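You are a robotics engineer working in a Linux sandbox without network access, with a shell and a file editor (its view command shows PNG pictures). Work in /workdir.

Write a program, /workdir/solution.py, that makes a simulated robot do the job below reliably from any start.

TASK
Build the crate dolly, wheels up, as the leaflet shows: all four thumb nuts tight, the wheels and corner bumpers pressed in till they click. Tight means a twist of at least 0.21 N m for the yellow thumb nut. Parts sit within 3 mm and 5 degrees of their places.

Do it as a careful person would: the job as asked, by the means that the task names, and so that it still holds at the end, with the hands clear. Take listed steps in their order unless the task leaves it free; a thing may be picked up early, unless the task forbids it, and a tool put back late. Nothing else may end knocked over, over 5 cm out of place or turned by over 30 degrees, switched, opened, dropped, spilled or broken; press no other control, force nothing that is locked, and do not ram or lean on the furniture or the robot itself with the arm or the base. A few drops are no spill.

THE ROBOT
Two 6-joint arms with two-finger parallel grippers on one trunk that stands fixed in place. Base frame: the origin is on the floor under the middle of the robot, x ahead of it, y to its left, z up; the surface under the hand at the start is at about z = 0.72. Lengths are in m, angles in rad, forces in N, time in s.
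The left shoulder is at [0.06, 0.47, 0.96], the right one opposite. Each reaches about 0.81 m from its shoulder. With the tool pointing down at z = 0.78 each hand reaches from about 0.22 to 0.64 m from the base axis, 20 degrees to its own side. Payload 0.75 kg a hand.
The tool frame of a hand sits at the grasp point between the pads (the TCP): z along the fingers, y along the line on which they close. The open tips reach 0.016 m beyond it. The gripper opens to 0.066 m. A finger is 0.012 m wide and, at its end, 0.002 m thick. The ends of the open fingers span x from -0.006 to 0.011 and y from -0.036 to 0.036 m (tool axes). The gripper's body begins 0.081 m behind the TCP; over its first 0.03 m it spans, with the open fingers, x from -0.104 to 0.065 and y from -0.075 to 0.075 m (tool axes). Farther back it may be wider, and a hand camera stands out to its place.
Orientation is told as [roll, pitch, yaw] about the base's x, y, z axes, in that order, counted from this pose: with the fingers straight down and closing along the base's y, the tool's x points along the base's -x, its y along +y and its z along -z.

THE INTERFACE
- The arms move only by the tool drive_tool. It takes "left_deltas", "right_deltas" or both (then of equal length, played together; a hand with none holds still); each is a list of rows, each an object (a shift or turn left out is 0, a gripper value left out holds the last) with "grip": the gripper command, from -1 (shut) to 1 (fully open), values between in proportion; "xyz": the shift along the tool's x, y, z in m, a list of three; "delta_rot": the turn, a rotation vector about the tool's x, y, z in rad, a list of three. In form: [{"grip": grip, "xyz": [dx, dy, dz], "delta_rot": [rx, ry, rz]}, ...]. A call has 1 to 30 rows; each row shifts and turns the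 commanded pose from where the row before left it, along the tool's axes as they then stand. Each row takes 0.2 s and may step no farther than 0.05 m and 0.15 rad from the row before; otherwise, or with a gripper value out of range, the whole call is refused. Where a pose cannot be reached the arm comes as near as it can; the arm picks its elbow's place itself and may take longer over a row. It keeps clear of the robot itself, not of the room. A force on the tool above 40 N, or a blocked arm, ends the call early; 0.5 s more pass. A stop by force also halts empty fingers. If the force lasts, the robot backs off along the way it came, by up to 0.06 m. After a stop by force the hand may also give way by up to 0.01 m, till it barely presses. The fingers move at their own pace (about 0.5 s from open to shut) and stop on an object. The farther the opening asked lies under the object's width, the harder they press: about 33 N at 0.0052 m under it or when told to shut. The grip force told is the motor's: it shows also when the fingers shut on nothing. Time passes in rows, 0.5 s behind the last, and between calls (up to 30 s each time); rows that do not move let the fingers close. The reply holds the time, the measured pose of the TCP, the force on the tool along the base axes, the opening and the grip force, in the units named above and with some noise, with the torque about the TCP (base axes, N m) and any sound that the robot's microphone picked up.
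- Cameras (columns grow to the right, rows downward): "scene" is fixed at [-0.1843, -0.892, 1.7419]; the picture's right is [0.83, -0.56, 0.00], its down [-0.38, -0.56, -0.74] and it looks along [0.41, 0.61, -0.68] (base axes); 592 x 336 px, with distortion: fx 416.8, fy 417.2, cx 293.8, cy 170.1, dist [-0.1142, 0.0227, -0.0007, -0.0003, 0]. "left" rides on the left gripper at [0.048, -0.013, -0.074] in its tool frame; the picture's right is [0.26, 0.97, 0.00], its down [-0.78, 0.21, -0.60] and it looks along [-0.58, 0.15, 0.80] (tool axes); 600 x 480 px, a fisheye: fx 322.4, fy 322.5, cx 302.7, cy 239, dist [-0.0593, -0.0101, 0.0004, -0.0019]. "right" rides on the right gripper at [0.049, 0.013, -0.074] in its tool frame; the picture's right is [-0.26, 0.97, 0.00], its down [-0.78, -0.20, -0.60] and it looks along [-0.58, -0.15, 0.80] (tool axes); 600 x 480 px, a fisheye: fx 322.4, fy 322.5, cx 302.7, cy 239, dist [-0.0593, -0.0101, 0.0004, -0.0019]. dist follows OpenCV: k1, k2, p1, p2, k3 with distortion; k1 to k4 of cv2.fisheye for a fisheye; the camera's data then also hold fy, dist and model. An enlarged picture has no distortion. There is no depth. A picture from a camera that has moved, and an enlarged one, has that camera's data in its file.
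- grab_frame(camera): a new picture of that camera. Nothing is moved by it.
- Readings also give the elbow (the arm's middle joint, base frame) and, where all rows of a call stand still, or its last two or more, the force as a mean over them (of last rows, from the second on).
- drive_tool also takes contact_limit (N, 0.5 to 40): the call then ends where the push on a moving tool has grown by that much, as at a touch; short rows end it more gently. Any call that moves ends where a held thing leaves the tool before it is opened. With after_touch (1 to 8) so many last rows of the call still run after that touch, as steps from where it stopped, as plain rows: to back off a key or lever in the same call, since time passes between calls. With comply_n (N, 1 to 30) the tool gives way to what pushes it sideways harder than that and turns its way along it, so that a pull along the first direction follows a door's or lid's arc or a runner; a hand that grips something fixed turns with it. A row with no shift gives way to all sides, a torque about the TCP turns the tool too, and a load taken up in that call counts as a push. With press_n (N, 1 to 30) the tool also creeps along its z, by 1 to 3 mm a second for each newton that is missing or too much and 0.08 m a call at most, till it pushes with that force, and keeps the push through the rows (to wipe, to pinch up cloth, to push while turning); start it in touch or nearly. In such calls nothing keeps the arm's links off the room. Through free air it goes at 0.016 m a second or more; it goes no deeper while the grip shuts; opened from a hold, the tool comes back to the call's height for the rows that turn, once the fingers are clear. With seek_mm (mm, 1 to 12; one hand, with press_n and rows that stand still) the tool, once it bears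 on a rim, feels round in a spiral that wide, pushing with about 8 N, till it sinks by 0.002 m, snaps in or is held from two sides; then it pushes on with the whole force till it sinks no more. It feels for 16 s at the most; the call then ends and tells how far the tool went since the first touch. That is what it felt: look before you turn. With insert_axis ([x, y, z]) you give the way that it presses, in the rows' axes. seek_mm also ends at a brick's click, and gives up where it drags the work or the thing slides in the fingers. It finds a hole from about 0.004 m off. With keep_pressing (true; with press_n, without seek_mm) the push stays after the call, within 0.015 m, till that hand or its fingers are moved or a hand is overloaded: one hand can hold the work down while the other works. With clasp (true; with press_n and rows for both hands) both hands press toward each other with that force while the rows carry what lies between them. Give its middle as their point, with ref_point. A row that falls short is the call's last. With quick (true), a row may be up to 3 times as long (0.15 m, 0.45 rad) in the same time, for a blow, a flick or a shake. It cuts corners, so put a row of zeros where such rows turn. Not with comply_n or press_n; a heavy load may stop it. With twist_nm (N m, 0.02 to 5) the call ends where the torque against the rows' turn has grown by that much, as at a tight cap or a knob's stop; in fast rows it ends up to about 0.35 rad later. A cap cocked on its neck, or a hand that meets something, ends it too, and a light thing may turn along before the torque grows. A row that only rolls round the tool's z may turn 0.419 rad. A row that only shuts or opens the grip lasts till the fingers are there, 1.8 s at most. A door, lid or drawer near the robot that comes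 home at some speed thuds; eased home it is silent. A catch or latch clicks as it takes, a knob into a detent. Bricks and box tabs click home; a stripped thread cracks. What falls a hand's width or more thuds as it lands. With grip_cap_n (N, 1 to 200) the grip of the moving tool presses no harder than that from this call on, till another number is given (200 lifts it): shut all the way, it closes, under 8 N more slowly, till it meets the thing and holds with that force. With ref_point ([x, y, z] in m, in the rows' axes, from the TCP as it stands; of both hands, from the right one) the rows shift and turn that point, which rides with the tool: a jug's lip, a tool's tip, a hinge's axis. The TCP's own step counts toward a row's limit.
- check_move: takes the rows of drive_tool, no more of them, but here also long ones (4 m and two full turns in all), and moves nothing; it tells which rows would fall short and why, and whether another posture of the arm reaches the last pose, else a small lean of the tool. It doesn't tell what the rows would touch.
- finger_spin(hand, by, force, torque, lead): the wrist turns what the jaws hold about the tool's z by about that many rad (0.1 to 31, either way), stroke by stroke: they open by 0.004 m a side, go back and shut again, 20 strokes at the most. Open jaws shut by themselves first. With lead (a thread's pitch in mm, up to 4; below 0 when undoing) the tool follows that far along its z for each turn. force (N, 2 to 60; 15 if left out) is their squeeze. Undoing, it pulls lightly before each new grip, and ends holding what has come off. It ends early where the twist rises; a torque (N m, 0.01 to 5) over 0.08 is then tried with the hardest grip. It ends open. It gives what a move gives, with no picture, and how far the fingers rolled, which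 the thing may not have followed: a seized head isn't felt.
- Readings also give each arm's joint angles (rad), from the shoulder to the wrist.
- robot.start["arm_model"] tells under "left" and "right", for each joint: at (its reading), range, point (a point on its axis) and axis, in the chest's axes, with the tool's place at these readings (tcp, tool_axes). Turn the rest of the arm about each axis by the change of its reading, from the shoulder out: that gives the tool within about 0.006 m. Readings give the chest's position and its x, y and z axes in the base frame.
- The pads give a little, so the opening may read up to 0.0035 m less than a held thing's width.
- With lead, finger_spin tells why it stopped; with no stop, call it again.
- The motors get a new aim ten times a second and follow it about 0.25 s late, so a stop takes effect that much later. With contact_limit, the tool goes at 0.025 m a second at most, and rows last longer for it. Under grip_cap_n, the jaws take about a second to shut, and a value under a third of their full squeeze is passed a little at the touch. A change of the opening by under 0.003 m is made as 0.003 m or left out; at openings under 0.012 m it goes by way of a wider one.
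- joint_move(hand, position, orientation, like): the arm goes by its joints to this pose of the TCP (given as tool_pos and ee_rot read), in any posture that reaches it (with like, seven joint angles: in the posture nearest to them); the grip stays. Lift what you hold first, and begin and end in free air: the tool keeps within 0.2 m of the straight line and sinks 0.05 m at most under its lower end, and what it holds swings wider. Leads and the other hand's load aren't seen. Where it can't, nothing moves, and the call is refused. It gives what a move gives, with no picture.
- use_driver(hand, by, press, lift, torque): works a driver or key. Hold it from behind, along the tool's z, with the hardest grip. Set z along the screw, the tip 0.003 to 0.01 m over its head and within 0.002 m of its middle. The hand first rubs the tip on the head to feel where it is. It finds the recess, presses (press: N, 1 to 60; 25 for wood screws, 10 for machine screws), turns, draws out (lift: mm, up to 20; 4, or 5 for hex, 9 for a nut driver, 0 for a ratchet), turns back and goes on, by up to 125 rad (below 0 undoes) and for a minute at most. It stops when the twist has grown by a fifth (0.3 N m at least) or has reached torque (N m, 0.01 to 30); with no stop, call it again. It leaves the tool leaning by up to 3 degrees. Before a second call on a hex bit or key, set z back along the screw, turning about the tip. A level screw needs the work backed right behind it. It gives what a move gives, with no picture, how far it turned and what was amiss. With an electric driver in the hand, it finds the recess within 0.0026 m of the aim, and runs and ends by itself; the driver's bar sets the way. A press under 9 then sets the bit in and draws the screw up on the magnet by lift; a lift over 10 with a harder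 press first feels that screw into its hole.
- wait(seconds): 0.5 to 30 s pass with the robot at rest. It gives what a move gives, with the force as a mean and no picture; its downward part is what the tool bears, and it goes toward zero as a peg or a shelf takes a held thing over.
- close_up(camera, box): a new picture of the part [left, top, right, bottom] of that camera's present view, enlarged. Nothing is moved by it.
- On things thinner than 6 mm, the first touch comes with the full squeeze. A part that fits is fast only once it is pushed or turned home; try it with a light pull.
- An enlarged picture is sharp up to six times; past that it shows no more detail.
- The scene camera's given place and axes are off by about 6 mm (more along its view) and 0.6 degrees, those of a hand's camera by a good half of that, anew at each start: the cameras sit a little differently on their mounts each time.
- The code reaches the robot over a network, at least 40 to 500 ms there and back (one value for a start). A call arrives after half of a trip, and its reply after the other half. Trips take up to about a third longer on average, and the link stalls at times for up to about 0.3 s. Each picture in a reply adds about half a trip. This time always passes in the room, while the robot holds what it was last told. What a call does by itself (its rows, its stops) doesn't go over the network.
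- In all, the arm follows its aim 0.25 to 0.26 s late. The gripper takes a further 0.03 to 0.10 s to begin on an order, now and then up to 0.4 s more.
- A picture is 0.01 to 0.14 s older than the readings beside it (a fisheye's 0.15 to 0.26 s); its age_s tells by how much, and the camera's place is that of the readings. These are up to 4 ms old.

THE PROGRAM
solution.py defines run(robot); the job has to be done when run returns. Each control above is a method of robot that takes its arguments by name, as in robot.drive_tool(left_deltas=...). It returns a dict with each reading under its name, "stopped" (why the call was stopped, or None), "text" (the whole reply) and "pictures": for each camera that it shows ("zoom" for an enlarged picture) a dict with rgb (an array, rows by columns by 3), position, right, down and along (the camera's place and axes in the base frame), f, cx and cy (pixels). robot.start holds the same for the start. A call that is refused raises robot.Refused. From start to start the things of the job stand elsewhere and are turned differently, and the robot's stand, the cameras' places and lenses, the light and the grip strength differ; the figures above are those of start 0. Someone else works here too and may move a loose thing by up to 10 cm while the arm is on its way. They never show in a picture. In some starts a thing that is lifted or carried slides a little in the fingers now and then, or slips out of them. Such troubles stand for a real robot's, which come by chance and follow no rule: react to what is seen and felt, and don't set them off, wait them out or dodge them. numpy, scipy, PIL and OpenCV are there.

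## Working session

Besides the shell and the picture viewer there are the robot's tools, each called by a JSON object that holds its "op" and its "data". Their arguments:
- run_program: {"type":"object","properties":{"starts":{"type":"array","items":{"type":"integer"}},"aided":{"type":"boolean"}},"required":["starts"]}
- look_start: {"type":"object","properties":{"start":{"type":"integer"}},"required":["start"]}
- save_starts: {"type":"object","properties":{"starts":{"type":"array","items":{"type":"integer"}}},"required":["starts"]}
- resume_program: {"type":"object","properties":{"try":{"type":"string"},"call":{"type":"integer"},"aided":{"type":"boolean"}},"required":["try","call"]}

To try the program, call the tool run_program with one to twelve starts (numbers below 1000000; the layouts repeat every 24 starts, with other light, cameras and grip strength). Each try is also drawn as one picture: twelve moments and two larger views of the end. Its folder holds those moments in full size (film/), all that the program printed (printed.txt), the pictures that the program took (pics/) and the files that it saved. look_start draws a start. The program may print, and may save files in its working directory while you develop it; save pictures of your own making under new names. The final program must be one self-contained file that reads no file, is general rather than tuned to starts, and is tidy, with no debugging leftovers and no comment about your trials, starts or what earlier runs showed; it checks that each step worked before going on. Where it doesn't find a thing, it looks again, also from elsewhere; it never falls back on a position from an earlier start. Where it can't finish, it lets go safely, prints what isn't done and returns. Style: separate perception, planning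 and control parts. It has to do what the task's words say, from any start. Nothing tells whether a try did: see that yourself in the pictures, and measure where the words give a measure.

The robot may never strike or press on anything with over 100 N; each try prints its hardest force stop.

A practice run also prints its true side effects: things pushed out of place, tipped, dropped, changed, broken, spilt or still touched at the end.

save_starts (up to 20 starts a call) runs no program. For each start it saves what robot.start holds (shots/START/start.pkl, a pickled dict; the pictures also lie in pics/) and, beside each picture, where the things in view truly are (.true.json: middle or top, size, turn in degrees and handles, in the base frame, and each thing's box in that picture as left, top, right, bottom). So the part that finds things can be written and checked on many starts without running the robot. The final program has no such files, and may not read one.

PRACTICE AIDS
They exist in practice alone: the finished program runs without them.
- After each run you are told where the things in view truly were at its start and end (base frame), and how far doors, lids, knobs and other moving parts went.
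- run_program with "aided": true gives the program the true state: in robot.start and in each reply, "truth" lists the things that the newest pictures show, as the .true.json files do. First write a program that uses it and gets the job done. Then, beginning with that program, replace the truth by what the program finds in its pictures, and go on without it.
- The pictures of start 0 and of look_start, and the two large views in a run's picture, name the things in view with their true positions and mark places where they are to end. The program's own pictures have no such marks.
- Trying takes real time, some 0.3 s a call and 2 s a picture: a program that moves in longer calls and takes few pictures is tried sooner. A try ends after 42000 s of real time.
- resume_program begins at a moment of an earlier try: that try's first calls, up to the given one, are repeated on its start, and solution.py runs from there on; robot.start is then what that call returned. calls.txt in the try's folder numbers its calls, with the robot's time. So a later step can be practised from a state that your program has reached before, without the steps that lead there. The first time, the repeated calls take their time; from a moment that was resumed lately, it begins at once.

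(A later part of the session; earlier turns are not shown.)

{"op": "run_program", "data": {"starts": [144,154,155,156,157,158,159,160,161,162,163,164]}}

```text
start 144: the program ran to its end; ended at 3064 s after 1229 calls; force stops 0; side effects: none; picture: runs/037_start144/film.png
truly, at the start (base frame, m): dolly brace middle [0.307, 0.142, 0.74], turned -90.0 degrees; dolly brace middle [0.307, -0.202, 0.74], turned -90.0 degrees; wheel fork middle [0.416, 0.228, 0.747], turned -90.0 degrees; wheel fork middle [0.543, 0.228, 0.747], turned -90.0 degrees; wheel fork middle [0.415, -0.288, 0.747], turned -90.0 degrees; wheel fork middle [0.542, -0.288, 0.747], turned -90.0 degrees; yellow thumb nut middle [0.249, 0.135, 0.728], turned 79.0 degrees; dolly wheel middle [0.541, 0.473, 0.739], turned 72.0 degrees; corner bumper middle [0.436, 0.355, 0.736], turned -78.0 degrees; yellow thumb nut middle [0.456, 0.426, 0.728], turned 94.0 degrees; dolly wheel middle [0.61, 0.34, 0.745], turned -20.0 degrees; corner bumper middle [0.547, 0.363, 0.736], turned -90.0 degrees; yellow thumb nut middle [0.377, -0.355, 0.734], turned -90.0 degrees; dolly wheel middle [0.457, -0.358, 0.751], turned -90.0 degrees; corner bumper middle [0.395, -0.44, 0.736], turned 124.0 degrees; yellow thumb nut middle [0.295, -0.425, 0.734], turned 108.0 degrees
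truly, at the end (base frame, m): dolly brace middle [0.463, 0.023, 0.763], turned -90.0 degrees; dolly brace middle [0.304, -0.029, 0.753], turned -90.0 degrees; wheel fork middle [0.416, 0.228, 0.747], turned -90.0 degrees; wheel fork middle [0.543, 0.228, 0.747], turned -90.0 degrees; wheel fork middle [0.416, -0.288, 0.747], turned -90.0 degrees; wheel fork middle [0.543, -0.288, 0.747], turned -90.0 degrees; yellow thumb nut middle [0.501, 0.355, 0.734], turned 78.0 degrees; dolly wheel middle [0.541, 0.473, 0.739], turned 72.0 degrees; corner bumper middle [0.436, 0.355, 0.736], turned -78.0 degrees; yellow thumb nut middle [0.456, 0.426, 0.728], turned 94.0 degrees; dolly wheel middle [0.61, 0.34, 0.745], turned -21.0 degrees; corner bumper middle [0.547, 0.363, 0.736], turned -90.0 degrees; yellow thumb nut middle [0.377, -0.355, 0.734], turned -90.0 degrees; dolly wheel middle [0.457, -0.358, 0.751], turned -90.0 degrees; corner bumper middle [0.395, -0.44, 0.736], turned 124.0 degrees; yellow thumb nut middle [0.295, -0.425, 0.734], turned 108.0 degrees
Not done: far brace, far left fork, far left nut, far left wheel, far left bumper, far right fork, far right nut, far right wheel, far right bumper, near left fork, near left nut, near left wheel, near left bumper, near right fork, near right nut, near right wheel, near right bumper
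Setback (1 x): the far brace does not go on.

start 154: the program ran to its end; ended at 2398 s after 1293 calls; force stops 0; side effects: none; picture: runs/037_start154/film.png
truly, at the start (base frame, m): dolly brace middle [0.407, 0.042, 0.74], turned -90.0 degrees; dolly brace middle [0.407, -0.302, 0.74], turned -90.0 degrees; wheel fork middle [0.587, 0.384, 0.741], turned 9.0 degrees; wheel fork middle [0.642, 0.128, 0.747], turned -90.0 degrees; wheel fork middle [0.515, -0.388, 0.747], turned -90.0 degrees; wheel fork middle [0.648, -0.389, 0.747], turned 63.0 degrees; yellow thumb nut middle [0.386, 0.259, 0.734], turned 166.0 degrees; dolly wheel middle [0.531, 0.139, 0.745], turned -83.0 degrees; corner bumper middle [0.443, 0.336, 0.73], turned 55.0 degrees; yellow thumb nut middle [0.502, 0.212, 0.734], turned 102.0 degrees; dolly wheel middle [0.647, 0.198, 0.751], turned -90.0 degrees; corner bumper middle [0.647, 0.263, 0.736], turned -90.0 degrees; yellow thumb nut middle [0.36, -0.379, 0.728], turned -175.0 degrees; dolly wheel middle [0.557, -0.458, 0.751], turned -90.0 degrees; corner bumper middle [0.638, -0.583, 0.73], turned 179.0 degrees; yellow thumb nut middle [0.725, -0.579, 0.728], turned -12.0 degrees
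truly, at the end (base frame, m): dolly brace middle [0.647, -0.132, 0.746], turned -90.0 degrees; dolly brace middle [0.516, -0.132, 0.746], turned -90.0 degrees; wheel fork middle [0.516, -0.025, 0.771], turned 180.0 degrees; wheel fork middle [0.648, -0.024, 0.771], turned 180.0 degrees; wheel fork middle [0.648, -0.237, 0.771], turned 0.0 degrees; wheel fork middle [0.516, -0.237, 0.771], turned 0.0 degrees; yellow thumb nut middle [0.648, -0.059, 0.761], turned 10.0 degrees; dolly wheel middle [0.648, 0.005, 0.784], turned -179.0 degrees; corner bumper middle [0.47, 0.056, 0.753], turned 130.0 degrees; yellow thumb nut middle [0.516, -0.059, 0.761], turned -153.0 degrees; dolly wheel middle [0.516, 0.004, 0.784], turned -179.0 degrees; corner bumper middle [0.694, 0.056, 0.753], turned 166.0 degrees; yellow thumb nut middle [0.647, -0.203, 0.761], turned 0.0 degrees; dolly wheel middle [0.648, -0.266, 0.784], turned 0.0 degrees; corner bumper middle [0.469, -0.318, 0.753], turned -107.0 degrees; yellow thumb nut middle [0.515, -0.203, 0.761], turned -30.0 degrees
The dolly is built.
The far left nut was tightened with 0.49 N m.
The far right nut was tightened with 0.45 N m.
The near left nut was tightened with 0.37 N m.
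The near right nut was tightened with 0.49 N m.
Setback (1 x): the fork is no longer there.

start 155: the program ran to its end; ended at 2242 s after 1234 calls; force stops 0; side effects: none; picture: runs/037_start155/film.png
truly, at the start (base frame, m): dolly brace middle [0.307, 0.142, 0.74], turned -90.0 degrees; dolly brace middle [0.307, -0.202, 0.74], turned -90.0 degrees; wheel fork middle [0.415, 0.228, 0.747], turned -90.0 degrees; wheel fork middle [0.542, 0.228, 0.747], turned -90.0 degrees; wheel fork middle [0.41, -0.306, 0.747], turned 92.0 degrees; wheel fork middle [0.542, -0.288, 0.747], turned -90.0 degrees; yellow thumb nut middle [0.292, 0.359, 0.734], turned -82.0 degrees; dolly wheel middle [0.405, 0.299, 0.745], turned -161.0 degrees; corner bumper middle [0.46, 0.404, 0.734], turned 79.0 degrees; yellow thumb nut middle [0.319, 0.437, 0.728], turned -122.0 degrees; dolly wheel middle [0.547, 0.298, 0.751], turned -90.0 degrees; corner bumper middle [0.568, 0.362, 0.736], turned -150.0 degrees; yellow thumb nut middle [0.377, -0.355, 0.734], turned -90.0 degrees; dolly wheel middle [0.457, -0.358, 0.751], turned -90.0 degrees; corner bumper middle [0.414, -0.436, 0.736], turned -15.0 degrees; yellow thumb nut middle [0.603, -0.428, 0.734], turned -15.0 degrees
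truly, at the end (base frame, m): dolly brace middle [0.547, -0.03, 0.746], turned -90.0 degrees; dolly brace middle [0.414, -0.03, 0.746], turned -90.0 degrees; wheel fork middle [0.415, 0.076, 0.771], turned 180.0 degrees; wheel fork middle [0.547, 0.075, 0.771], turned 180.0 degrees; wheel fork middle [0.414, -0.137, 0.771], turned 0.0 degrees; wheel fork middle [0.547, -0.137, 0.771], turned 0.0 degrees; yellow thumb nut middle [0.546, 0.041, 0.761], turned 122.0 degrees; dolly wheel middle [0.415, 0.104, 0.784], turned 179.0 degrees; corner bumper middle [0.369, 0.157, 0.753], turned -68.0 degrees; yellow thumb nut middle [0.414, 0.041, 0.761], turned 126.0 degrees; dolly wheel middle [0.547, 0.104, 0.784], turned 180.0 degrees; corner bumper middle [0.593, 0.156, 0.753], turned 134.0 degrees; yellow thumb nut middle [0.546, -0.103, 0.761], turned 15.0 degrees; dolly wheel middle [0.547, -0.166, 0.784], turned 0.0 degrees; corner bumper middle [0.368, -0.217, 0.753], turned 30.0 degrees; yellow thumb nut middle [0.414, -0.103, 0.761], turned 127.0 degrees
The dolly is built.
The far left nut was tightened with 0.49 N m.
The far right nut was tightened with 0.50 N m.
The near left nut was tightened with 0.48 N m.
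The near right nut was tightened with 0.52 N m.

start 156: the program ran to its end; ended at 3017 s after 1631 calls; force stops 0; side effects: none; picture: runs/037_start156/film.png
truly, at the start (base frame, m): dolly brace middle [0.357, 0.192, 0.74], turned -90.0 degrees; dolly brace middle [0.357, -0.152, 0.74], turned -90.0 degrees; wheel fork middle [0.466, 0.278, 0.747], turned -90.0 degrees; wheel fork middle [0.593, 0.278, 0.747], turned -90.0 degrees; wheel fork middle [0.465, -0.238, 0.747], turned -90.0 degrees; wheel fork middle [0.592, -0.238, 0.747], turned -90.0 degrees; yellow thumb nut middle [0.398, 0.513, 0.728], turned -110.0 degrees; dolly wheel middle [0.474, 0.347, 0.745], turned 110.0 degrees; corner bumper middle [0.346, 0.428, 0.736], turned -5.0 degrees; yellow thumb nut middle [0.485, 0.518, 0.728], turned 97.0 degrees; dolly wheel middle [0.63, 0.343, 0.745], turned -29.0 degrees; corner bumper middle [0.597, 0.413, 0.736], turned -90.0 degrees; yellow thumb nut middle [0.446, -0.309, 0.734], turned 55.0 degrees; dolly wheel middle [0.507, -0.308, 0.751], turned -90.0 degrees; corner bumper middle [0.68, -0.343, 0.734], turned -48.0 degrees; yellow thumb nut middle [0.34, -0.433, 0.728], turned 125.0 degrees
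truly, at the end (base frame, m): dolly brace middle [0.468, 0.02, 0.746], turned -89.0 degrees; dolly brace middle [0.601, 0.021, 0.746], turned -89.0 degrees; wheel fork middle [0.468, 0.127, 0.771], turned -179.0 degrees; wheel fork middle [0.599, 0.129, 0.771], turned -179.0 degrees; wheel fork middle [0.469, -0.087, 0.771], turned 1.0 degrees; wheel fork middle [0.602, -0.084, 0.771], turned 0.0 degrees; yellow thumb nut middle [0.467, 0.092, 0.761], turned -82.0 degrees; dolly wheel middle [0.599, 0.157, 0.784], turned -179.0 degrees; corner bumper middle [0.42, 0.207, 0.753], turned -147.0 degrees; yellow thumb nut middle [0.599, 0.094, 0.761], turned 52.0 degrees; dolly wheel middle [0.467, 0.155, 0.784], turned -179.0 degrees; corner bumper middle [0.644, 0.209, 0.753], turned 153.0 degrees; yellow thumb nut middle [0.601, -0.05, 0.761], turned 90.0 degrees; dolly wheel middle [0.602, -0.113, 0.784], turned 0.0 degrees; corner bumper middle [0.424, -0.167, 0.753], turned 29.0 degrees; yellow thumb nut middle [0.469, -0.052, 0.761], turned -83.0 degrees
truly, parts that move: barcode reader clear key slides from 0 (shut) to 2 (open) mm: -0 at the start, -0 to -0 on the way, -0 at the end
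The dolly is built.
The far left nut was tightened with 0.55 N m.
The far right nut was tightened with 0.50 N m.
The near left nut was tightened with 0.49 N m.
The near right nut was tightened with 0.47 N m.
Setback (1 x): stopped in row 15 (right hand): the held thing left the tool.
Setback (1 x): the deck is not where it was.
Setback (1 x): the far right fork is not on its seat.
Setback (1 x): the wheel is no longer there.

start 157: the program ran to its end; ended at 2437 s after 1268 calls; force stops 0; side effects: none; picture: runs/037_start157/film.png
truly, at the start (base frame, m): dolly brace middle [0.307, 0.042, 0.74], turned -90.0 degrees; dolly brace middle [0.307, -0.302, 0.74], turned -90.0 degrees; wheel fork middle [0.421, 0.298, 0.746], turned -75.0 degrees; wheel fork middle [0.543, 0.128, 0.747], turned -90.0 degrees; wheel fork middle [0.415, -0.388, 0.747], turned -90.0 degrees; wheel fork middle [0.542, -0.388, 0.747], turned -90.0 degrees; yellow thumb nut middle [0.241, 0.139, 0.728], turned 41.0 degrees; dolly wheel middle [0.374, 0.204, 0.745], turned -138.0 degrees; corner bumper middle [0.297, 0.283, 0.736], turned -161.0 degrees; yellow thumb nut middle [0.623, 0.349, 0.728], turned -74.0 degrees; dolly wheel middle [0.549, 0.185, 0.745], turned -84.0 degrees; corner bumper middle [0.547, 0.263, 0.736], turned -90.0 degrees; yellow thumb nut middle [0.377, -0.455, 0.734], turned -90.0 degrees; dolly wheel middle [0.457, -0.458, 0.751], turned -90.0 degrees; corner bumper middle [0.294, -0.495, 0.736], turned 80.0 degrees; yellow thumb nut middle [0.482, -0.558, 0.731], turned 110.0 degrees
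truly, at the end (base frame, m): dolly brace middle [0.55, -0.133, 0.746], turned -91.0 degrees; dolly brace middle [0.419, -0.131, 0.746], turned 89.0 degrees; wheel fork middle [0.552, -0.026, 0.771], turned 179.0 degrees; wheel fork middle [0.421, -0.024, 0.771], turned 179.0 degrees; wheel fork middle [0.418, -0.236, 0.771], turned -1.0 degrees; wheel fork middle [0.549, -0.239, 0.771], turned -1.0 degrees; yellow thumb nut middle [0.42, -0.058, 0.761], turned -101.0 degrees; dolly wheel middle [0.553, 0.003, 0.784], turned 179.0 degrees; corner bumper middle [0.375, 0.058, 0.753], turned 176.0 degrees; yellow thumb nut middle [0.552, -0.06, 0.761], turned -48.0 degrees; dolly wheel middle [0.421, 0.005, 0.784], turned 179.0 degrees; corner bumper middle [0.599, 0.054, 0.753], turned -166.0 degrees; yellow thumb nut middle [0.549, -0.204, 0.761], turned 26.0 degrees; dolly wheel middle [0.549, -0.268, 0.784], turned 179.0 degrees; corner bumper middle [0.37, -0.316, 0.753], turned 119.0 degrees; yellow thumb nut middle [0.417, -0.202, 0.761], turned 168.0 degrees
The dolly is built.
The far left nut was tightened with 0.50 N m.
The far right nut was tightened with 0.60 N m.
The near left nut was tightened with 0.48 N m.
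The near right nut was tightened with 0.52 N m.

start 158: the program ran to its end; ended at 2368 s after 1399 calls; force stops 0; side effects: none; picture: runs/037_start158/film.png
truly, at the start (base frame, m): dolly brace middle [0.407, 0.192, 0.74], turned -90.0 degrees; dolly brace middle [0.407, -0.152, 0.74], turned -90.0 degrees; wheel fork middle [0.516, 0.278, 0.747], turned -90.0 degrees; wheel fork middle [0.643, 0.278, 0.747], turned -90.0 degrees; wheel fork middle [0.515, -0.238, 0.747], turned -90.0 degrees; wheel fork middle [0.642, -0.238, 0.747], turned -90.0 degrees; yellow thumb nut middle [0.526, 0.346, 0.734], turned -148.0 degrees; dolly wheel middle [0.471, 0.484, 0.739], turned -30.0 degrees; corner bumper middle [0.622, 0.5, 0.73], turned -177.0 degrees; yellow thumb nut middle [0.443, 0.407, 0.734], turned 170.0 degrees; dolly wheel middle [0.706, 0.418, 0.745], turned -80.0 degrees; corner bumper middle [0.705, 0.336, 0.736], turned -85.0 degrees; yellow thumb nut middle [0.477, -0.305, 0.734], turned -90.0 degrees; dolly wheel middle [0.557, -0.308, 0.751], turned -90.0 degrees; corner bumper middle [0.745, -0.333, 0.73], turned -61.0 degrees; yellow thumb nut middle [0.417, -0.434, 0.728], turned -68.0 degrees
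truly, at the end (base frame, m): dolly brace middle [0.517, 0.018, 0.746], turned -90.0 degrees; dolly brace middle [0.649, 0.018, 0.746], turned -90.0 degrees; wheel fork middle [0.649, 0.125, 0.771], turned 180.0 degrees; wheel fork middle [0.517, 0.126, 0.771], turned 180.0 degrees; wheel fork middle [0.649, -0.088, 0.771], turned 0.0 degrees; wheel fork middle [0.517, -0.087, 0.771], turned 0.0 degrees; yellow thumb nut middle [0.648, 0.091, 0.761], turned -9.0 degrees; dolly wheel middle [0.517, 0.154, 0.784], turned 180.0 degrees; corner bumper middle [0.695, 0.205, 0.753], turned -149.0 degrees; dolly wheel middle [0.649, 0.154, 0.784], turned 180.0 degrees; corner bumper middle [0.471, 0.206, 0.753], turned 169.0 degrees; yellow thumb nut middle [0.516, -0.053, 0.761], turned 0.0 degrees; dolly wheel middle [0.648, -0.117, 0.784], turned 180.0 degrees; corner bumper middle [0.469, -0.168, 0.753], turned -92.0 degrees; yellow thumb nut middle [0.648, -0.053, 0.761], turned 29.0 degrees; dolly wheel middle [0.516, -0.116, 0.784], turned 0.0 degrees
The dolly is built.
The far left nut was tightened with 0.42 N m.
The far right nut was tightened with 0.43 N m.
The near left nut was tightened with 0.49 N m.
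The near right nut was tightened with 0.50 N m.
Setback (1 x): stopped in row 1 (left hand): the held thing left the tool.
Setback (1 x): stopped in row 6 (left hand): the held thing left the tool.
Setback (1 x): stopped in row 7 (right hand): the held thing left the tool.
Setback (1 x): the near right bumper does not go on.

start 159: the program ran to its end; ended at 1942 s after 1232 calls; force stops 0; side effects: none; picture: runs/037_start159/film.png
truly, at the start (base frame, m): dolly brace middle [0.357, 0.192, 0.74], turned -90.0 degrees; dolly brace middle [0.357, -0.152, 0.74], turned -90.0 degrees; wheel fork middle [0.465, 0.278, 0.747], turned -90.0 degrees; wheel fork middle [0.592, 0.278, 0.747], turned -90.0 degrees; wheel fork middle [0.465, -0.238, 0.747], turned -90.0 degrees; wheel fork middle [0.592, -0.238, 0.747], turned -90.0 degrees; yellow thumb nut middle [0.337, 0.425, 0.734], turned -161.0 degrees; dolly wheel middle [0.566, 0.515, 0.739], turned -155.0 degrees; corner bumper middle [0.372, 0.49, 0.73], turned -11.0 degrees; yellow thumb nut middle [0.297, 0.333, 0.728], turned -100.0 degrees; dolly wheel middle [0.567, 0.391, 0.745], turned 136.0 degrees; corner bumper middle [0.669, 0.376, 0.736], turned 176.0 degrees; yellow thumb nut middle [0.41, -0.288, 0.734], turned -19.0 degrees; dolly wheel middle [0.472, -0.302, 0.745], turned -169.0 degrees; corner bumper middle [0.446, -0.428, 0.73], turned -51.0 degrees; yellow thumb nut middle [0.672, -0.422, 0.728], turned 48.0 degrees
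truly, at the end (base frame, m): dolly brace middle [0.467, 0.02, 0.746], turned -90.0 degrees; dolly brace middle [0.598, 0.02, 0.746], turned -90.0 degrees; wheel fork middle [0.599, 0.126, 0.771], turned -180.0 degrees; wheel fork middle [0.466, 0.126, 0.771], turned -180.0 degrees; wheel fork middle [0.599, -0.086, 0.771], turned 0.0 degrees; wheel fork middle [0.467, -0.088, 0.771], turned 0.0 degrees; yellow thumb nut middle [0.466, 0.091, 0.761], turned 46.0 degrees; dolly wheel middle [0.466, 0.155, 0.784], turned -180.0 degrees; corner bumper middle [0.643, 0.207, 0.753], turned -156.0 degrees; yellow thumb nut middle [0.598, 0.092, 0.761], turned 119.0 degrees; dolly wheel middle [0.598, 0.155, 0.784], turned 180.0 degrees; corner bumper middle [0.419, 0.206, 0.753], turned -168.0 degrees; yellow thumb nut middle [0.598, -0.052, 0.761], turned 57.0 degrees; dolly wheel middle [0.599, -0.115, 0.784], turned -180.0 degrees; corner bumper middle [0.645, -0.167, 0.753], turned 149.0 degrees; yellow thumb nut middle [0.466, -0.053, 0.761], turned 89.0 degrees
The dolly is built.
The far left nut was tightened with 0.48 N m.
The far right nut was tightened with 0.44 N m.
The near left nut was tightened with 0.51 N m.
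The near right nut was tightened with 0.50 N m.
Setback (1 x): stopped in row 5 (right hand): the held thing left the tool.
Setback (1 x): stopped in row 7 (left hand): the held thing left the tool.

start 160: the program ran to its end; ended at 2129 s after 1267 calls; force stops 0; side effects: none; picture: runs/037_start160/film.png
truly, at the start (base frame, m): dolly brace middle [0.357, 0.192, 0.74], turned -90.0 degrees; dolly brace middle [0.357, -0.152, 0.74], turned -90.0 degrees; wheel fork middle [0.466, 0.278, 0.747], turned -90.0 degrees; wheel fork middle [0.625, 0.481, 0.744], turned 41.0 degrees; wheel fork middle [0.465, -0.238, 0.747], turned -90.0 degrees; wheel fork middle [0.611, -0.237, 0.747], turned 92.0 degrees; yellow thumb nut middle [0.381, 0.52, 0.728], turned -175.0 degrees; dolly wheel middle [0.506, 0.393, 0.745], turned -72.0 degrees; corner bumper middle [0.35, 0.393, 0.736], turned 2.0 degrees; yellow thumb nut middle [0.482, 0.486, 0.728], turned 30.0 degrees; dolly wheel middle [0.576, 0.304, 0.745], turned -65.0 degrees; corner bumper middle [0.66, 0.358, 0.736], turned 139.0 degrees; yellow thumb nut middle [0.427, -0.305, 0.734], turned -90.0 degrees; dolly wheel middle [0.507, -0.308, 0.751], turned -90.0 degrees; corner bumper middle [0.592, -0.41, 0.734], turned -166.0 degrees; yellow thumb nut middle [0.444, -0.426, 0.728], turned -159.0 degrees
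truly, at the end (base frame, m): dolly brace middle [0.467, 0.019, 0.746], turned -90.0 degrees; dolly brace middle [0.598, 0.019, 0.746], turned -90.0 degrees; wheel fork middle [0.598, 0.126, 0.771], turned -180.0 degrees; wheel fork middle [0.466, 0.126, 0.771], turned -180.0 degrees; wheel fork middle [0.599, -0.087, 0.771], turned 0.0 degrees; wheel fork middle [0.467, -0.088, 0.771], turned 0.0 degrees; yellow thumb nut middle [0.466, 0.091, 0.761], turned 12.0 degrees; dolly wheel middle [0.466, 0.155, 0.784], turned -180.0 degrees; corner bumper middle [0.643, 0.207, 0.753], turned -119.0 degrees; yellow thumb nut middle [0.598, 0.092, 0.761], turned -65.0 degrees; dolly wheel middle [0.598, 0.154, 0.784], turned -180.0 degrees; corner bumper middle [0.419, 0.206, 0.753], turned -117.0 degrees; yellow thumb nut middle [0.598, -0.052, 0.761], turned 11.0 degrees; dolly wheel middle [0.599, -0.115, 0.784], turned 0.0 degrees; corner bumper middle [0.421, -0.168, 0.753], turned -47.0 degrees; yellow thumb nut middle [0.466, -0.053, 0.761], turned 43.0 degrees
The dolly is built.
The far left nut was tightened with 0.51 N m.
The far right nut was tightened with 0.46 N m.
The near left nut was tightened with 0.48 N m.
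The near right nut was tightened with 0.55 N m.
Setback (1 x): the fork is no longer there.

start 161: the program ran to its end; ended at 1921 s after 1276 calls; force stops 0; side effects: none; picture: runs/037_start161/film.png
truly, at the start (base frame, m): dolly brace middle [0.307, 0.142, 0.74], turned -90.0 degrees; dolly brace middle [0.307, -0.202, 0.74], turned -90.0 degrees; wheel fork middle [0.393, 0.327, 0.747], turned -75.0 degrees; wheel fork middle [0.543, 0.228, 0.747], turned -90.0 degrees; wheel fork middle [0.415, -0.288, 0.747], turned -90.0 degrees; wheel fork middle [0.6, -0.276, 0.747], turned -82.0 degrees; yellow thumb nut middle [0.248, 0.139, 0.728], turned 165.0 degrees; dolly wheel middle [0.464, 0.435, 0.739], turned -12.0 degrees; corner bumper middle [0.267, 0.415, 0.73], turned 19.0 degrees; yellow thumb nut middle [0.33, 0.429, 0.728], turned 175.0 degrees; dolly wheel middle [0.509, 0.29, 0.745], turned -29.0 degrees; corner bumper middle [0.592, 0.311, 0.736], turned 3.0 degrees; yellow thumb nut middle [0.377, -0.355, 0.734], turned -90.0 degrees; dolly wheel middle [0.626, -0.36, 0.741], turned 0.0 degrees; corner bumper middle [0.368, -0.482, 0.73], turned 103.0 degrees; yellow thumb nut middle [0.29, -0.432, 0.734], turned 77.0 degrees
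truly, at the end (base frame, m): dolly brace middle [0.55, -0.03, 0.746], turned -90.0 degrees; dolly brace middle [0.418, -0.03, 0.746], turned -90.0 degrees; wheel fork middle [0.55, 0.077, 0.771], turned 179.0 degrees; wheel fork middle [0.418, 0.077, 0.771], turned -180.0 degrees; wheel fork middle [0.549, -0.137, 0.771], turned 0.0 degrees; wheel fork middle [0.417, -0.137, 0.771], turned 0.0 degrees; yellow thumb nut middle [0.549, 0.042, 0.761], turned -141.0 degrees; dolly wheel middle [0.417, 0.106, 0.784], turned 180.0 degrees; corner bumper middle [0.371, 0.158, 0.753], turned 4.0 degrees; yellow thumb nut middle [0.417, 0.043, 0.761], turned 17.0 degrees; dolly wheel middle [0.55, 0.106, 0.784], turned 179.0 degrees; corner bumper middle [0.595, 0.157, 0.753], turned 1.0 degrees; yellow thumb nut middle [0.549, -0.102, 0.761], turned 13.0 degrees; dolly wheel middle [0.549, -0.165, 0.784], turned 180.0 degrees; corner bumper middle [0.37, -0.216, 0.753], turned 119.0 degrees; yellow thumb nut middle [0.417, -0.101, 0.761], turned -142.0 degrees
The dolly is built.
The far left nut was tightened with 0.51 N m.
The far right nut was tightened with 0.49 N m.
The near left nut was tightened with 0.48 N m.
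The near right nut was tightened with 0.46 N m.

start 162: the program ran to its end; ended at 2695 s after 1472 calls; force stops 0; side effects: none; picture: runs/037_start162/film.png
truly, at the start (base frame, m): dolly brace middle [0.407, 0.242, 0.74], turned -90.0 degrees; dolly brace middle [0.407, -0.102, 0.74], turned -90.0 degrees; wheel fork middle [0.43, 0.483, 0.747], turned -69.0 degrees; wheel fork middle [0.643, 0.328, 0.747], turned -90.0 degrees; wheel fork middle [0.515, -0.188, 0.747], turned -90.0 degrees; wheel fork middle [0.642, -0.188, 0.747], turned -90.0 degrees; yellow thumb nut middle [0.347, 0.402, 0.728], turned 9.0 degrees; dolly wheel middle [0.634, 0.565, 0.739], turned -77.0 degrees; corner bumper middle [0.533, 0.439, 0.736], turned 16.0 degrees; yellow thumb nut middle [0.348, 0.205, 0.728], turned -158.0 degrees; dolly wheel middle [0.694, 0.389, 0.745], turned -42.0 degrees; corner bumper middle [0.629, 0.457, 0.736], turned -90.0 degrees; yellow thumb nut middle [0.462, -0.237, 0.734], turned 80.0 degrees; dolly wheel middle [0.557, -0.258, 0.751], turned -90.0 degrees; corner bumper middle [0.584, -0.359, 0.735], turned 19.0 degrees; yellow thumb nut middle [0.495, -0.382, 0.728], turned 65.0 degrees
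truly, at the end (base frame, m): dolly brace middle [0.516, 0.07, 0.746], turned -90.0 degrees; dolly brace middle [0.648, 0.071, 0.746], turned -90.0 degrees; wheel fork middle [0.515, 0.178, 0.771], turned -180.0 degrees; wheel fork middle [0.647, 0.178, 0.771], turned -180.0 degrees; wheel fork middle [0.516, -0.036, 0.771], turned 0.0 degrees; wheel fork middle [0.649, -0.034, 0.771], turned 1.0 degrees; yellow thumb nut middle [0.515, 0.143, 0.761], turned 160.0 degrees; dolly wheel middle [0.515, 0.206, 0.784], turned -180.0 degrees; corner bumper middle [0.692, 0.259, 0.753], turned -119.0 degrees; yellow thumb nut middle [0.647, 0.144, 0.761], turned 94.0 degrees; dolly wheel middle [0.647, 0.207, 0.784], turned -180.0 degrees; corner bumper middle [0.468, 0.257, 0.753], turned 168.0 degrees; yellow thumb nut middle [0.516, -0.001, 0.761], turned -166.0 degrees; dolly wheel middle [0.649, -0.063, 0.784], turned 1.0 degrees; corner bumper middle [0.471, -0.117, 0.753], turned -151.0 degrees; yellow thumb nut middle [0.648, 0.0, 0.761], turned 90.0 degrees
The dolly is built.
The far left nut was tightened with 0.51 N m.
The far right nut was tightened with 0.49 N m.
The near left nut was tightened with 0.54 N m.
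The near right nut was tightened with 0.53 N m.
Setback (1 x): the wheel has slid too far in the hand.
Setback (1 x): the bumper has slid too far in the hand.

start 163: the program ran to its end; ended at 2129 s after 1331 calls; force stops 0; side effects: none; picture: runs/037_start163/film.png
truly, at the start (base frame, m): dolly brace middle [0.407, 0.092, 0.74], turned -90.0 degrees; dolly brace middle [0.407, -0.252, 0.74], turned -90.0 degrees; wheel fork middle [0.513, 0.219, 0.747], turned -162.0 degrees; wheel fork middle [0.643, 0.178, 0.747], turned -90.0 degrees; wheel fork middle [0.515, -0.338, 0.747], turned -90.0 degrees; wheel fork middle [0.642, -0.338, 0.747], turned -90.0 degrees; yellow thumb nut middle [0.348, 0.167, 0.728], turned -96.0 degrees; dolly wheel middle [0.568, 0.409, 0.739], turned -141.0 degrees; corner bumper middle [0.479, 0.425, 0.73], turned 134.0 degrees; yellow thumb nut middle [0.433, 0.285, 0.734], turned -97.0 degrees; dolly wheel middle [0.612, 0.301, 0.745], turned 126.0 degrees; corner bumper middle [0.692, 0.307, 0.736], turned 69.0 degrees; yellow thumb nut middle [0.477, -0.405, 0.734], turned -90.0 degrees; dolly wheel middle [0.557, -0.408, 0.751], turned -90.0 degrees; corner bumper middle [0.547, -0.504, 0.736], turned -63.0 degrees; yellow thumb nut middle [0.41, -0.521, 0.728], turned 142.0 degrees
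truly, at the end (base frame, m): dolly brace middle [0.647, -0.082, 0.746], turned -91.0 degrees; dolly brace middle [0.515, -0.081, 0.746], turned -91.0 degrees; wheel fork middle [0.516, 0.024, 0.771], turned 179.0 degrees; wheel fork middle [0.648, 0.023, 0.771], turned 180.0 degrees; wheel fork middle [0.514, -0.187, 0.771], turned -1.0 degrees; wheel fork middle [0.646, -0.189, 0.771], turned -1.0 degrees; yellow thumb nut middle [0.515, -0.009, 0.761], turned -129.0 degrees; dolly wheel middle [0.516, 0.053, 0.784], turned 179.0 degrees; corner bumper middle [0.47, 0.106, 0.753], turned 29.0 degrees; yellow thumb nut middle [0.647, -0.011, 0.761], turned 123.0 degrees; dolly wheel middle [0.648, 0.052, 0.784], turned 180.0 degrees; corner bumper middle [0.694, 0.104, 0.753], turned -20.0 degrees; yellow thumb nut middle [0.646, -0.155, 0.761], turned -48.0 degrees; dolly wheel middle [0.646, -0.218, 0.784], turned 0.0 degrees; corner bumper middle [0.691, -0.27, 0.753], turned 24.0 degrees; yellow thumb nut middle [0.514, -0.153, 0.761], turned -11.0 degrees
truly, parts that move: barcode reader clear key slides from 0 (shut) to 2 (open) mm: -0 at the start, -0 to -0 on the way, -0 at the end; barcode reader power key slides from 0 (shut) to 2 (open) mm: -0 at the start, -0 to -0 on the way, -0 at the end
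The dolly is built.
The far left nut was tightened with 0.45 N m.
The far right nut was tightened with 0.47 N m.
The near left nut was tightened with 0.54 N m.
The near right nut was tightened with 0.49 N m.

start 164: the program ran to its end; ended at 2781 s after 1412 calls; force stops 0; side effects: none; picture: runs/037_start164/film.png
truly, at the start (base frame, m): dolly brace middle [0.307, 0.192, 0.74], turned -90.0 degrees; dolly brace middle [0.307, -0.152, 0.74], turned -90.0 degrees; wheel fork middle [0.319, 0.442, 0.747], turned -123.0 degrees; wheel fork middle [0.542, 0.278, 0.747], turned -90.0 degrees; wheel fork middle [0.415, -0.238, 0.747], turned -90.0 degrees; wheel fork middle [0.542, -0.238, 0.747], turned -90.0 degrees; yellow thumb nut middle [0.245, 0.258, 0.728], turned 1.0 degrees; dolly wheel middle [0.407, 0.449, 0.739], turned 78.0 degrees; corner bumper middle [0.465, 0.43, 0.736], turned 96.0 degrees; yellow thumb nut middle [0.389, 0.527, 0.728], turned 21.0 degrees; dolly wheel middle [0.603, 0.341, 0.745], turned -82.0 degrees; corner bumper middle [0.524, 0.383, 0.736], turned 87.0 degrees; yellow thumb nut middle [0.377, -0.305, 0.734], turned -90.0 degrees; dolly wheel middle [0.648, -0.306, 0.739], turned -89.0 degrees; corner bumper middle [0.542, -0.393, 0.736], turned 113.0 degrees; yellow thumb nut middle [0.473, -0.407, 0.731], turned 129.0 degrees
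truly, at the end (base frame, m): dolly brace middle [0.417, 0.018, 0.746], turned -90.0 degrees; dolly brace middle [0.548, 0.019, 0.746], turned -90.0 degrees; wheel fork middle [0.417, 0.124, 0.771], turned 180.0 degrees; wheel fork middle [0.549, 0.125, 0.771], turned 180.0 degrees; wheel fork middle [0.548, -0.089, 0.771], turned 0.0 degrees; wheel fork middle [0.416, -0.088, 0.771], turned 0.0 degrees; yellow thumb nut middle [0.416, 0.09, 0.761], turned -164.0 degrees; dolly wheel middle [0.549, 0.154, 0.784], turned 180.0 degrees; corner bumper middle [0.37, 0.205, 0.753], turned 53.0 degrees; yellow thumb nut middle [0.548, 0.09, 0.761], turned -139.0 degrees; dolly wheel middle [0.417, 0.153, 0.784], turned -180.0 degrees; corner bumper middle [0.594, 0.205, 0.753], turned -109.0 degrees; yellow thumb nut middle [0.548, -0.054, 0.761], turned -1.0 degrees; dolly wheel middle [0.416, -0.117, 0.784], turned 180.0 degrees; corner bumper middle [0.594, -0.169, 0.753], turned -154.0 degrees; yellow thumb nut middle [0.416, -0.054, 0.761], turned 141.0 degrees
The dolly is built.
The far left nut was tightened with 0.49 N m.
The far right nut was tightened with 0.45 N m.
The near left nut was tightened with 0.47 N m.
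The near right nut was tightened with 0.50 N m.
Setback (1 x): the brace has slid too far in the hand.
```

```bash
cd /workdir/runs/037_start144; grep -v "^[0-9]*   \| go \|CHECK" x.txt | cut -c1-150 | head -70; wc -l x.txt
```

```text
5 calibrate right 0.90 [ 2.9 -2.2 -1.2 -1.2 -3.4 -0.2]
5 ADMIT fork 0.50 [ 388.5 -289.3  726.6] tilt 1 []
5 ADMIT nut 0.56 [ 378.5 -357.3  725.5] tilt 0 []
5 ADMIT wheel 0.70 [ 459.1 -359.9  750.8] tilt 89 []
7 calibrate right 0.92 [ 2.8 -2.  -1.3  1.1 -2.6  0.7]
7 ADMIT nut 0.67 [ 376.6 -356.   725.7] tilt 1 []
7 ADMIT bumper 0.69 [ 391.3 -436.8  728.7] tilt 5 []
9 calibrate right 0.85 [ 2.7 -1.9 -1.3  0.2 -1.5  1.5]
9 ADMIT nut 0.57 [ 295.5 -425.6  725. ] tilt 0 []
9 ADMIT bumper 0.69 [ 524.1 -451.1  726.1] tilt 17 []
15 ADMIT fork 0.42 [ 511.3 -289.1  725.6] tilt 0 []
15 ADMIT wheel 0.64 [ 579.5 -354.3  744.6] tilt 0 []
15 ADMIT bumper 0.97 [ 391.6 -442.3  723.4] tilt 2 []
22 calibrate left 0.94 [ 7.7  1.5 -4.1 -0.2  3.   2.6]
22 ADMIT fork 0.49 [381.6 228.2 725.8] tilt 0 []
22 ADMIT fork 0.44 [508.1 228.7 726.5] tilt 1 []
22 ADMIT fork 0.50 [381.6 228.5 725.2] tilt 0 []
22 ADMIT bumper 0.93 [541.  364.3 726. ] tilt 0 []
22 ADMIT bumper 0.92 [429.7 355.2 726.6] tilt 0 []
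24 calibrate left 0.90 [ 7.8  1.4 -4.1 -1.6  3.1  2.8]
24 ADMIT nut 0.75 [243.4 135.3 719.6] tilt 0 []
26 calibrate left 0.90 [ 7.8  1.4 -4.2 -1.4  2.8  1.7]
28 ADMIT nut 0.61 [448.9 427.3 719.2] tilt 1 []
28 ADMIT wheel 0.63 [533.4 474.6 739.2] tilt 1 []
32 ADMIT fork 0.48 [509.  229.7 725. ] tilt 1 []
32 ADMIT fork 0.49 [507.8 230.  726. ] tilt 0 []
32 ADMIT wheel 0.71 [606.2 343.5 742.7] tilt 1 []
36 STEP carry right brace [-133.2 -172.2    7.6] grip 5 cost 1.9 to near
64 STEP carry right brace [-133.1  172.4    8. ] grip 9 cost 3.2 to far
145 SEARCH brace 0
198 SEARCH brace 1
246 SEARCH brace 2
292 SEARCH brace 3
338 STEP carry left nut [-193.9  164.3   -7. ] grip 7 cost 0.3 to ('mat', array([ 60., 385.,   0.]))
355 STEP Shift(station=(-0.05, 0.011), pitch=8)
385 STEP None
385 STEP None
389 ADMIT fork 0.54 [ 383.3 -286.   725.9] tilt 0 []
389 ADMIT nut 0.51 [ 373.3 -353.8  725.6] tilt 0 []
389 ADMIT wheel 0.67 [ 454.2 -357.1  749.5] tilt 89 []
391 ADMIT nut 0.62 [ 374.6 -353.9  725.3] tilt 1 []
393 ADMIT nut 0.62 [ 292.9 -424.7  724.5] tilt 1 []
397 ADMIT bumper 0.78 [ 392.1 -438.6  725.1] tilt 1 []
399 ADMIT fork 0.43 [ 510.  -286.4  725.9] tilt 0 []
399 ADMIT wheel 0.62 [ 578.9 -351.1  743.9] tilt 0 []
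401 ADMIT fork 0.51 [ 510.4 -285.5  725.4] tilt 0 []
401 ADMIT bumper 0.82 [ 521.3 -452.3  718.5] tilt 11 []
407 ADMIT fork 0.51 [381.5 230.  725. ] tilt 0 []
407 ADMIT fork 0.50 [508.  230.5 725.8] tilt 1 []
407 ADMIT nut 0.73 [495.  358.7 725.5] tilt 0 []
407 ADMIT bumper 0.94 [540.6 366.3 725.5] tilt 0 []
407 ADMIT bumper 0.90 [429.4 357.1 726.3] tilt 0 []
413 ADMIT nut 0.56 [450.2 428.  719.2] tilt 1 []
413 ADMIT wheel 0.71 [535.8 475.6 738.4] tilt 1 []
417 ADMIT wheel 0.67 [607.  344.1 742.2] tilt 1 []
421 SEARCH brace 0
466 SEARCH brace 1
512 SEARCH brace 2
560 SEARCH brace 3
611 STEP Shift(station=(-0.05, 0.022), pitch=8)
639 STEP None
639 STEP Shift(station=(-0.05, 0.0), pitch=8)
665 STEP None
669 ADMIT fork 0.53 [ 383.3 -286.5  725.9] tilt 0 []
669 ADMIT nut 0.62 [ 373.1 -354.7  725. ] tilt 0 []
669 ADMIT wheel 0.66 [ 454.1 -357.2  749.5] tilt 89 []
673 ADMIT nut 0.62 [ 292.8 -425.   724.5] tilt 1 []
677 ADMIT bumper 0.73 [ 391.5 -438.9  725.2] tilt 1 []
679 ADMIT fork 0.42 [ 510.2 -286.6  725.5] tilt 1 []
679 ADMIT fork 0.43 [ 510.6 -286.3  724.7] tilt 0 []
2174 x.txt
```

```bash
cd /workdir/runs/037_start144; awk '$1>=36 && $1<=152' x.txt | grep -v "anchor mat\|CHECK" | cut -c1-140 | sed 's/  */ /g' | awk 'NR<=62 || NR>=100'
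```

```text
36 refit bumper 0.90 45 [ 0.4 -0.2 -1. -1.3 1.5 -1.5]
36 refit wheel 0.77 142 [-0.8 -0.3 0.1 5.6 2.6 0.1]
36 refit wheel 0.69 115 [ 0.4 -1.1 -0.7 0.8 14.3 0.1]
36 STEP carry right brace [-133.2 -172.2 7.6] grip 5 cost 1.9 to near
38 go left 13 [305. 500. 955.7] lean 0 q [ 1. -2.9 22.3 0.3 11.8 1.1] miss [-0.5 1.4 0.8 -0.1 5.7 4.4]
39 go right 13 [ 303.5 -219.8 795.7] lean 2 q [ 8.1 3.3 21.2 -0.4 6.8 -7.7] miss [ 0.8 0.7 -0.4 2. -3.5 -0.1]
40 anchor deck 0.60 334 [ 1.8 2.6 0.2 4.9 -3.9 1.8] 
40 refit brace 0.72 259 [-1.5 -0.2 2.7 3. 5.8 -0.7]
42 anchor deck 0.66 261 [ 0.1 0.8 -0.6 0.6 0.5 1.6] 
42 refit brace 0.68 276 [-0. 0.5 -0.2 1.5 0.4 0.8]
48 at grip [ 0.4 0.3 0.5 0.8 -1.1 -5.1]
49 gripped 39.50 32.80
51 go right 12 [410.7 -47.6 804. ] lean 0 q [ 8.7 8.8 10.5 -0.1 12.2 -7.3] miss [ 2.7 3.1 4.8 11.8 -9.7 -5. ]
53 anchor deck 0.68 463 [ 0.8 1.4 1.2 -1.4 -3.3 -3.3] 
53 refit brace 0.61 258 [ 0.1 -0.5 0.8 0.3 -8.8 -1.8]
55 anchor deck 0.60 591 [-0.1 1.2 -0.2 -0.7 0.2 -1.1] 
55 refit brace 0.60 261 [ 0. 0.2 0. 0. -9.3 -0.7]
56 lined up [-0.3 -0.2 0.2 4.6 4.4 1.8]
57 lower 20.50 lag 0.44 [-3.6 -2.5 0.9]
58 lower 12.67 lag 0.89 [-3.8 -2.8 1. ]
59 lower 4.83 lag 1.97 [-3.4 -3.3 2.9]
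60 lower -3.00 lag 5.42 [-7.7 -7.8 9. ]
61 anchor deck 0.66 655 [-0.1 0.9 0.2 0.3 -0.3 -1.8] 
61 refit brace 0.76 234 [ 0. -0.2 -0.4 -10.9 0.8 1.2]
61 down [1.5 1.5 7.7] [-7.7 -7.8 9. ]
64 anchor deck 0.57 1058 [ 0.9 0.5 0.9 -3.1 4.1 -1.3] 
64 refit brace 0.85 238 [ 0.1 -1.8 0.3 9.4 -6.3 0.8]
64 verify brace near [ 1.8 0.3 11.4]
64 STEP carry right brace [-133.1 172.4 8. ] grip 9 cost 3.2 to far
66 go right 9 [301.5 117.4 799.1] lean 31 q [11.2 8.9 11.4 3. 6.3 -6.9] miss [ 1.5 -2.1 -3.6 -6. 3. -3.9]
68 anchor deck 0.63 395 [-1.6 3. 0.3 -1.1 -2.7 -2.5] 
68 refit brace 0.63 194 [-1.3 0.2 2.6 -0.2 1.5 0.5]
70 anchor deck 0.61 292 [ 0.3 1.9 0.8 1.7 -2.1 -5.2] 
70 refit brace 0.44 221 [ 0.1 0.6 1.1 12.6 -0.7 -2.5]
74 at grip [-1.2 0.2 -0.2 1. -0.1 3.5]
75 gripped 39.50 32.80
77 go right 13 [543.7 -53.2 807.4] lean 31 q [ 5.7 10.5 8. 5.1 10.6 -12.2] miss [ 0.7 3.4 5.3 10.8 -9.6 -0.6]
80 anchor deck 0.64 438 [ 0. 1.3 -0.9 -3.2 -7.2 -6.9] doubt 2
80 refit brace 0.58 192 [ -0.2 -1.8 -0.1 -15. 2.8 3.4]
82 anchor deck 0.76 489 [-0.2 2.2 -0.9 -5. 2.4 8.3] 
82 refit brace 0.62 194 [-0. 0. 0. -0. 0.6 0.2]
83 lined up [-0.2 0.4 -0.4 1.2 2.9 1. ]
84 lower 20.50 lag 6.47 [-11.7 -8.1 3.1]
85 anchor deck 0.79 489 [-0.1 0.6 -0.2 -1. 0.9 0.5] 
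85 refit brace 0.59 190 [ 0. 0. -0. -3.7 0.7 -0.4]
85 down [ 4.2 26.8 12.1] [-11.7 -8.1 3.1]
85 MISS 0 offset [0. 0. 0.] drift [-0. -0. -0.] landing [ 3.2 2.7 26.8]
87 anchor deck 0.74 520 [-0.1 0.8 -0.1 -1.7 1. 0.6] 
87 refit brace 0.57 198 [ 0. -0. -0.2 -7.9 3.4 -0.7]
93 lined up [-0.4 -1. -1.7 -2. 6.3 -4.8]
94 lower 20.50 lag 6.36 [3.6 1.7 3.9]
95 anchor deck 0.77 476 [-0.3 1. -0.3 -0.9 0.7 0.1] 
95 refit brace 0.57 186 [ 0.1 -0.1 -0.3 -14.6 4.8 -1.5]
95 down [ 2.4 26.7 5.3] [3.6 1.7 3.9]
95 MISS 1 offset [-0.5 0.5 0. ] drift [1.3 1.1 0. ] landing [ 0.9 2.2 26.7]
97 anchor deck 0.77 497 [ 0.1 0.1 0. -1.5 0.3 -0.3] 
97 refit brace 0.56 186 [ 0. -0. -0.1 -2.4 0.7 -0.7]
100 lined up [-0.2 0. -0.8 -1.4 -1.2 0.1]
101 lower 20.50 lag 6.26 [-0.7 -1. 3.3]
102 anchor deck 0.80 472 [-0.3 0.6 -0.3 -0.8 -0.5 0.5] 
102 refit brace 0.54 191 [ 0. 0. -0.2 -10. 3.1 -0.6]
102 down [ 2.4 26.9 10.7] [-0.7 -1. 3.3]
141 anchor deck 0.77 491 [-0.4 0.2 -0.3 0.2 -0.2 1.2] 
141 refit brace 0.54 182 [ 0. 0. -0. -2.7 1.7 -0.6]
141 down [ 1.3 26.8 6.2] [-14. -9.9 4.7]
141 MISS 7 offset [-0.9 -1.6 0. ] drift [1.5 1.5 0. ] landing [ 0.9 -1. 26.8]
141 TROUBLE the far brace does not go on 
142 go right 6 [544.1 -8.3 786.6] lean 36 q [ 6.2 11.9 6.1 5.7 10.1 -12. ] miss [ 0.7 -1.7 -1.5 3.3 -2.8 -2.1]
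145 SEARCH brace 0
146 go right 22 [ 305. -500. 955.7] lean 0 q [-1.2 -3. 22.3 -0.1 12.1 -1.4] miss [-0.7 -1.5 -2.3 -1.8 4.5 -4.3]
147 go left 19 [496.4 59.9 855.6] lean 20 q [-8.2 7.7 11. 2.1 9.4 -5.3] miss [ 0.5 0. -0.5 0.5 -1.9 -4.2]
148 anchor deck 0.55 840 [ -1.6 -6.8 -1.1 5.2 -16.7 -2.1] doubt 4
148 refit fork 0.45 145 [0.4 1.5 0.6 7.8 4.1 6.9]
149 go left 4 [502.4 102.9 865.4] lean 10 q [-7.4 7.9 10.2 1.1 11.6 -4.1] miss [-0.6 0.7 0.8 -4.9 2.2 -2.3]
150 anchor deck 0.50 721 [-1.7 -1.9 -0.2 -0.2 3.1 1.8] 
150 refit fork 0.42 196 [ 0.7 0.8 0.2 6. -5. 13.5]
151 go left 5 [442.6 109.7 870.4] lean 0 q [-7.8 7. 11.4 0.3 12.8 -3.9] miss [ 0.4 0.8 -0.6 -1.2 4.4 0.2]
152 anchor deck 0.55 794 [ 0.4 -0.4 1.3 1.6 8.3 2.4] 
152 refit fork 0.45 176 [ 0.4 0.1 -0.2 4.7 2. 12.2]
152 refit fork 0.51 138 [-1.1 -1.4 0.8 3.3 5.7 -3.7]
```

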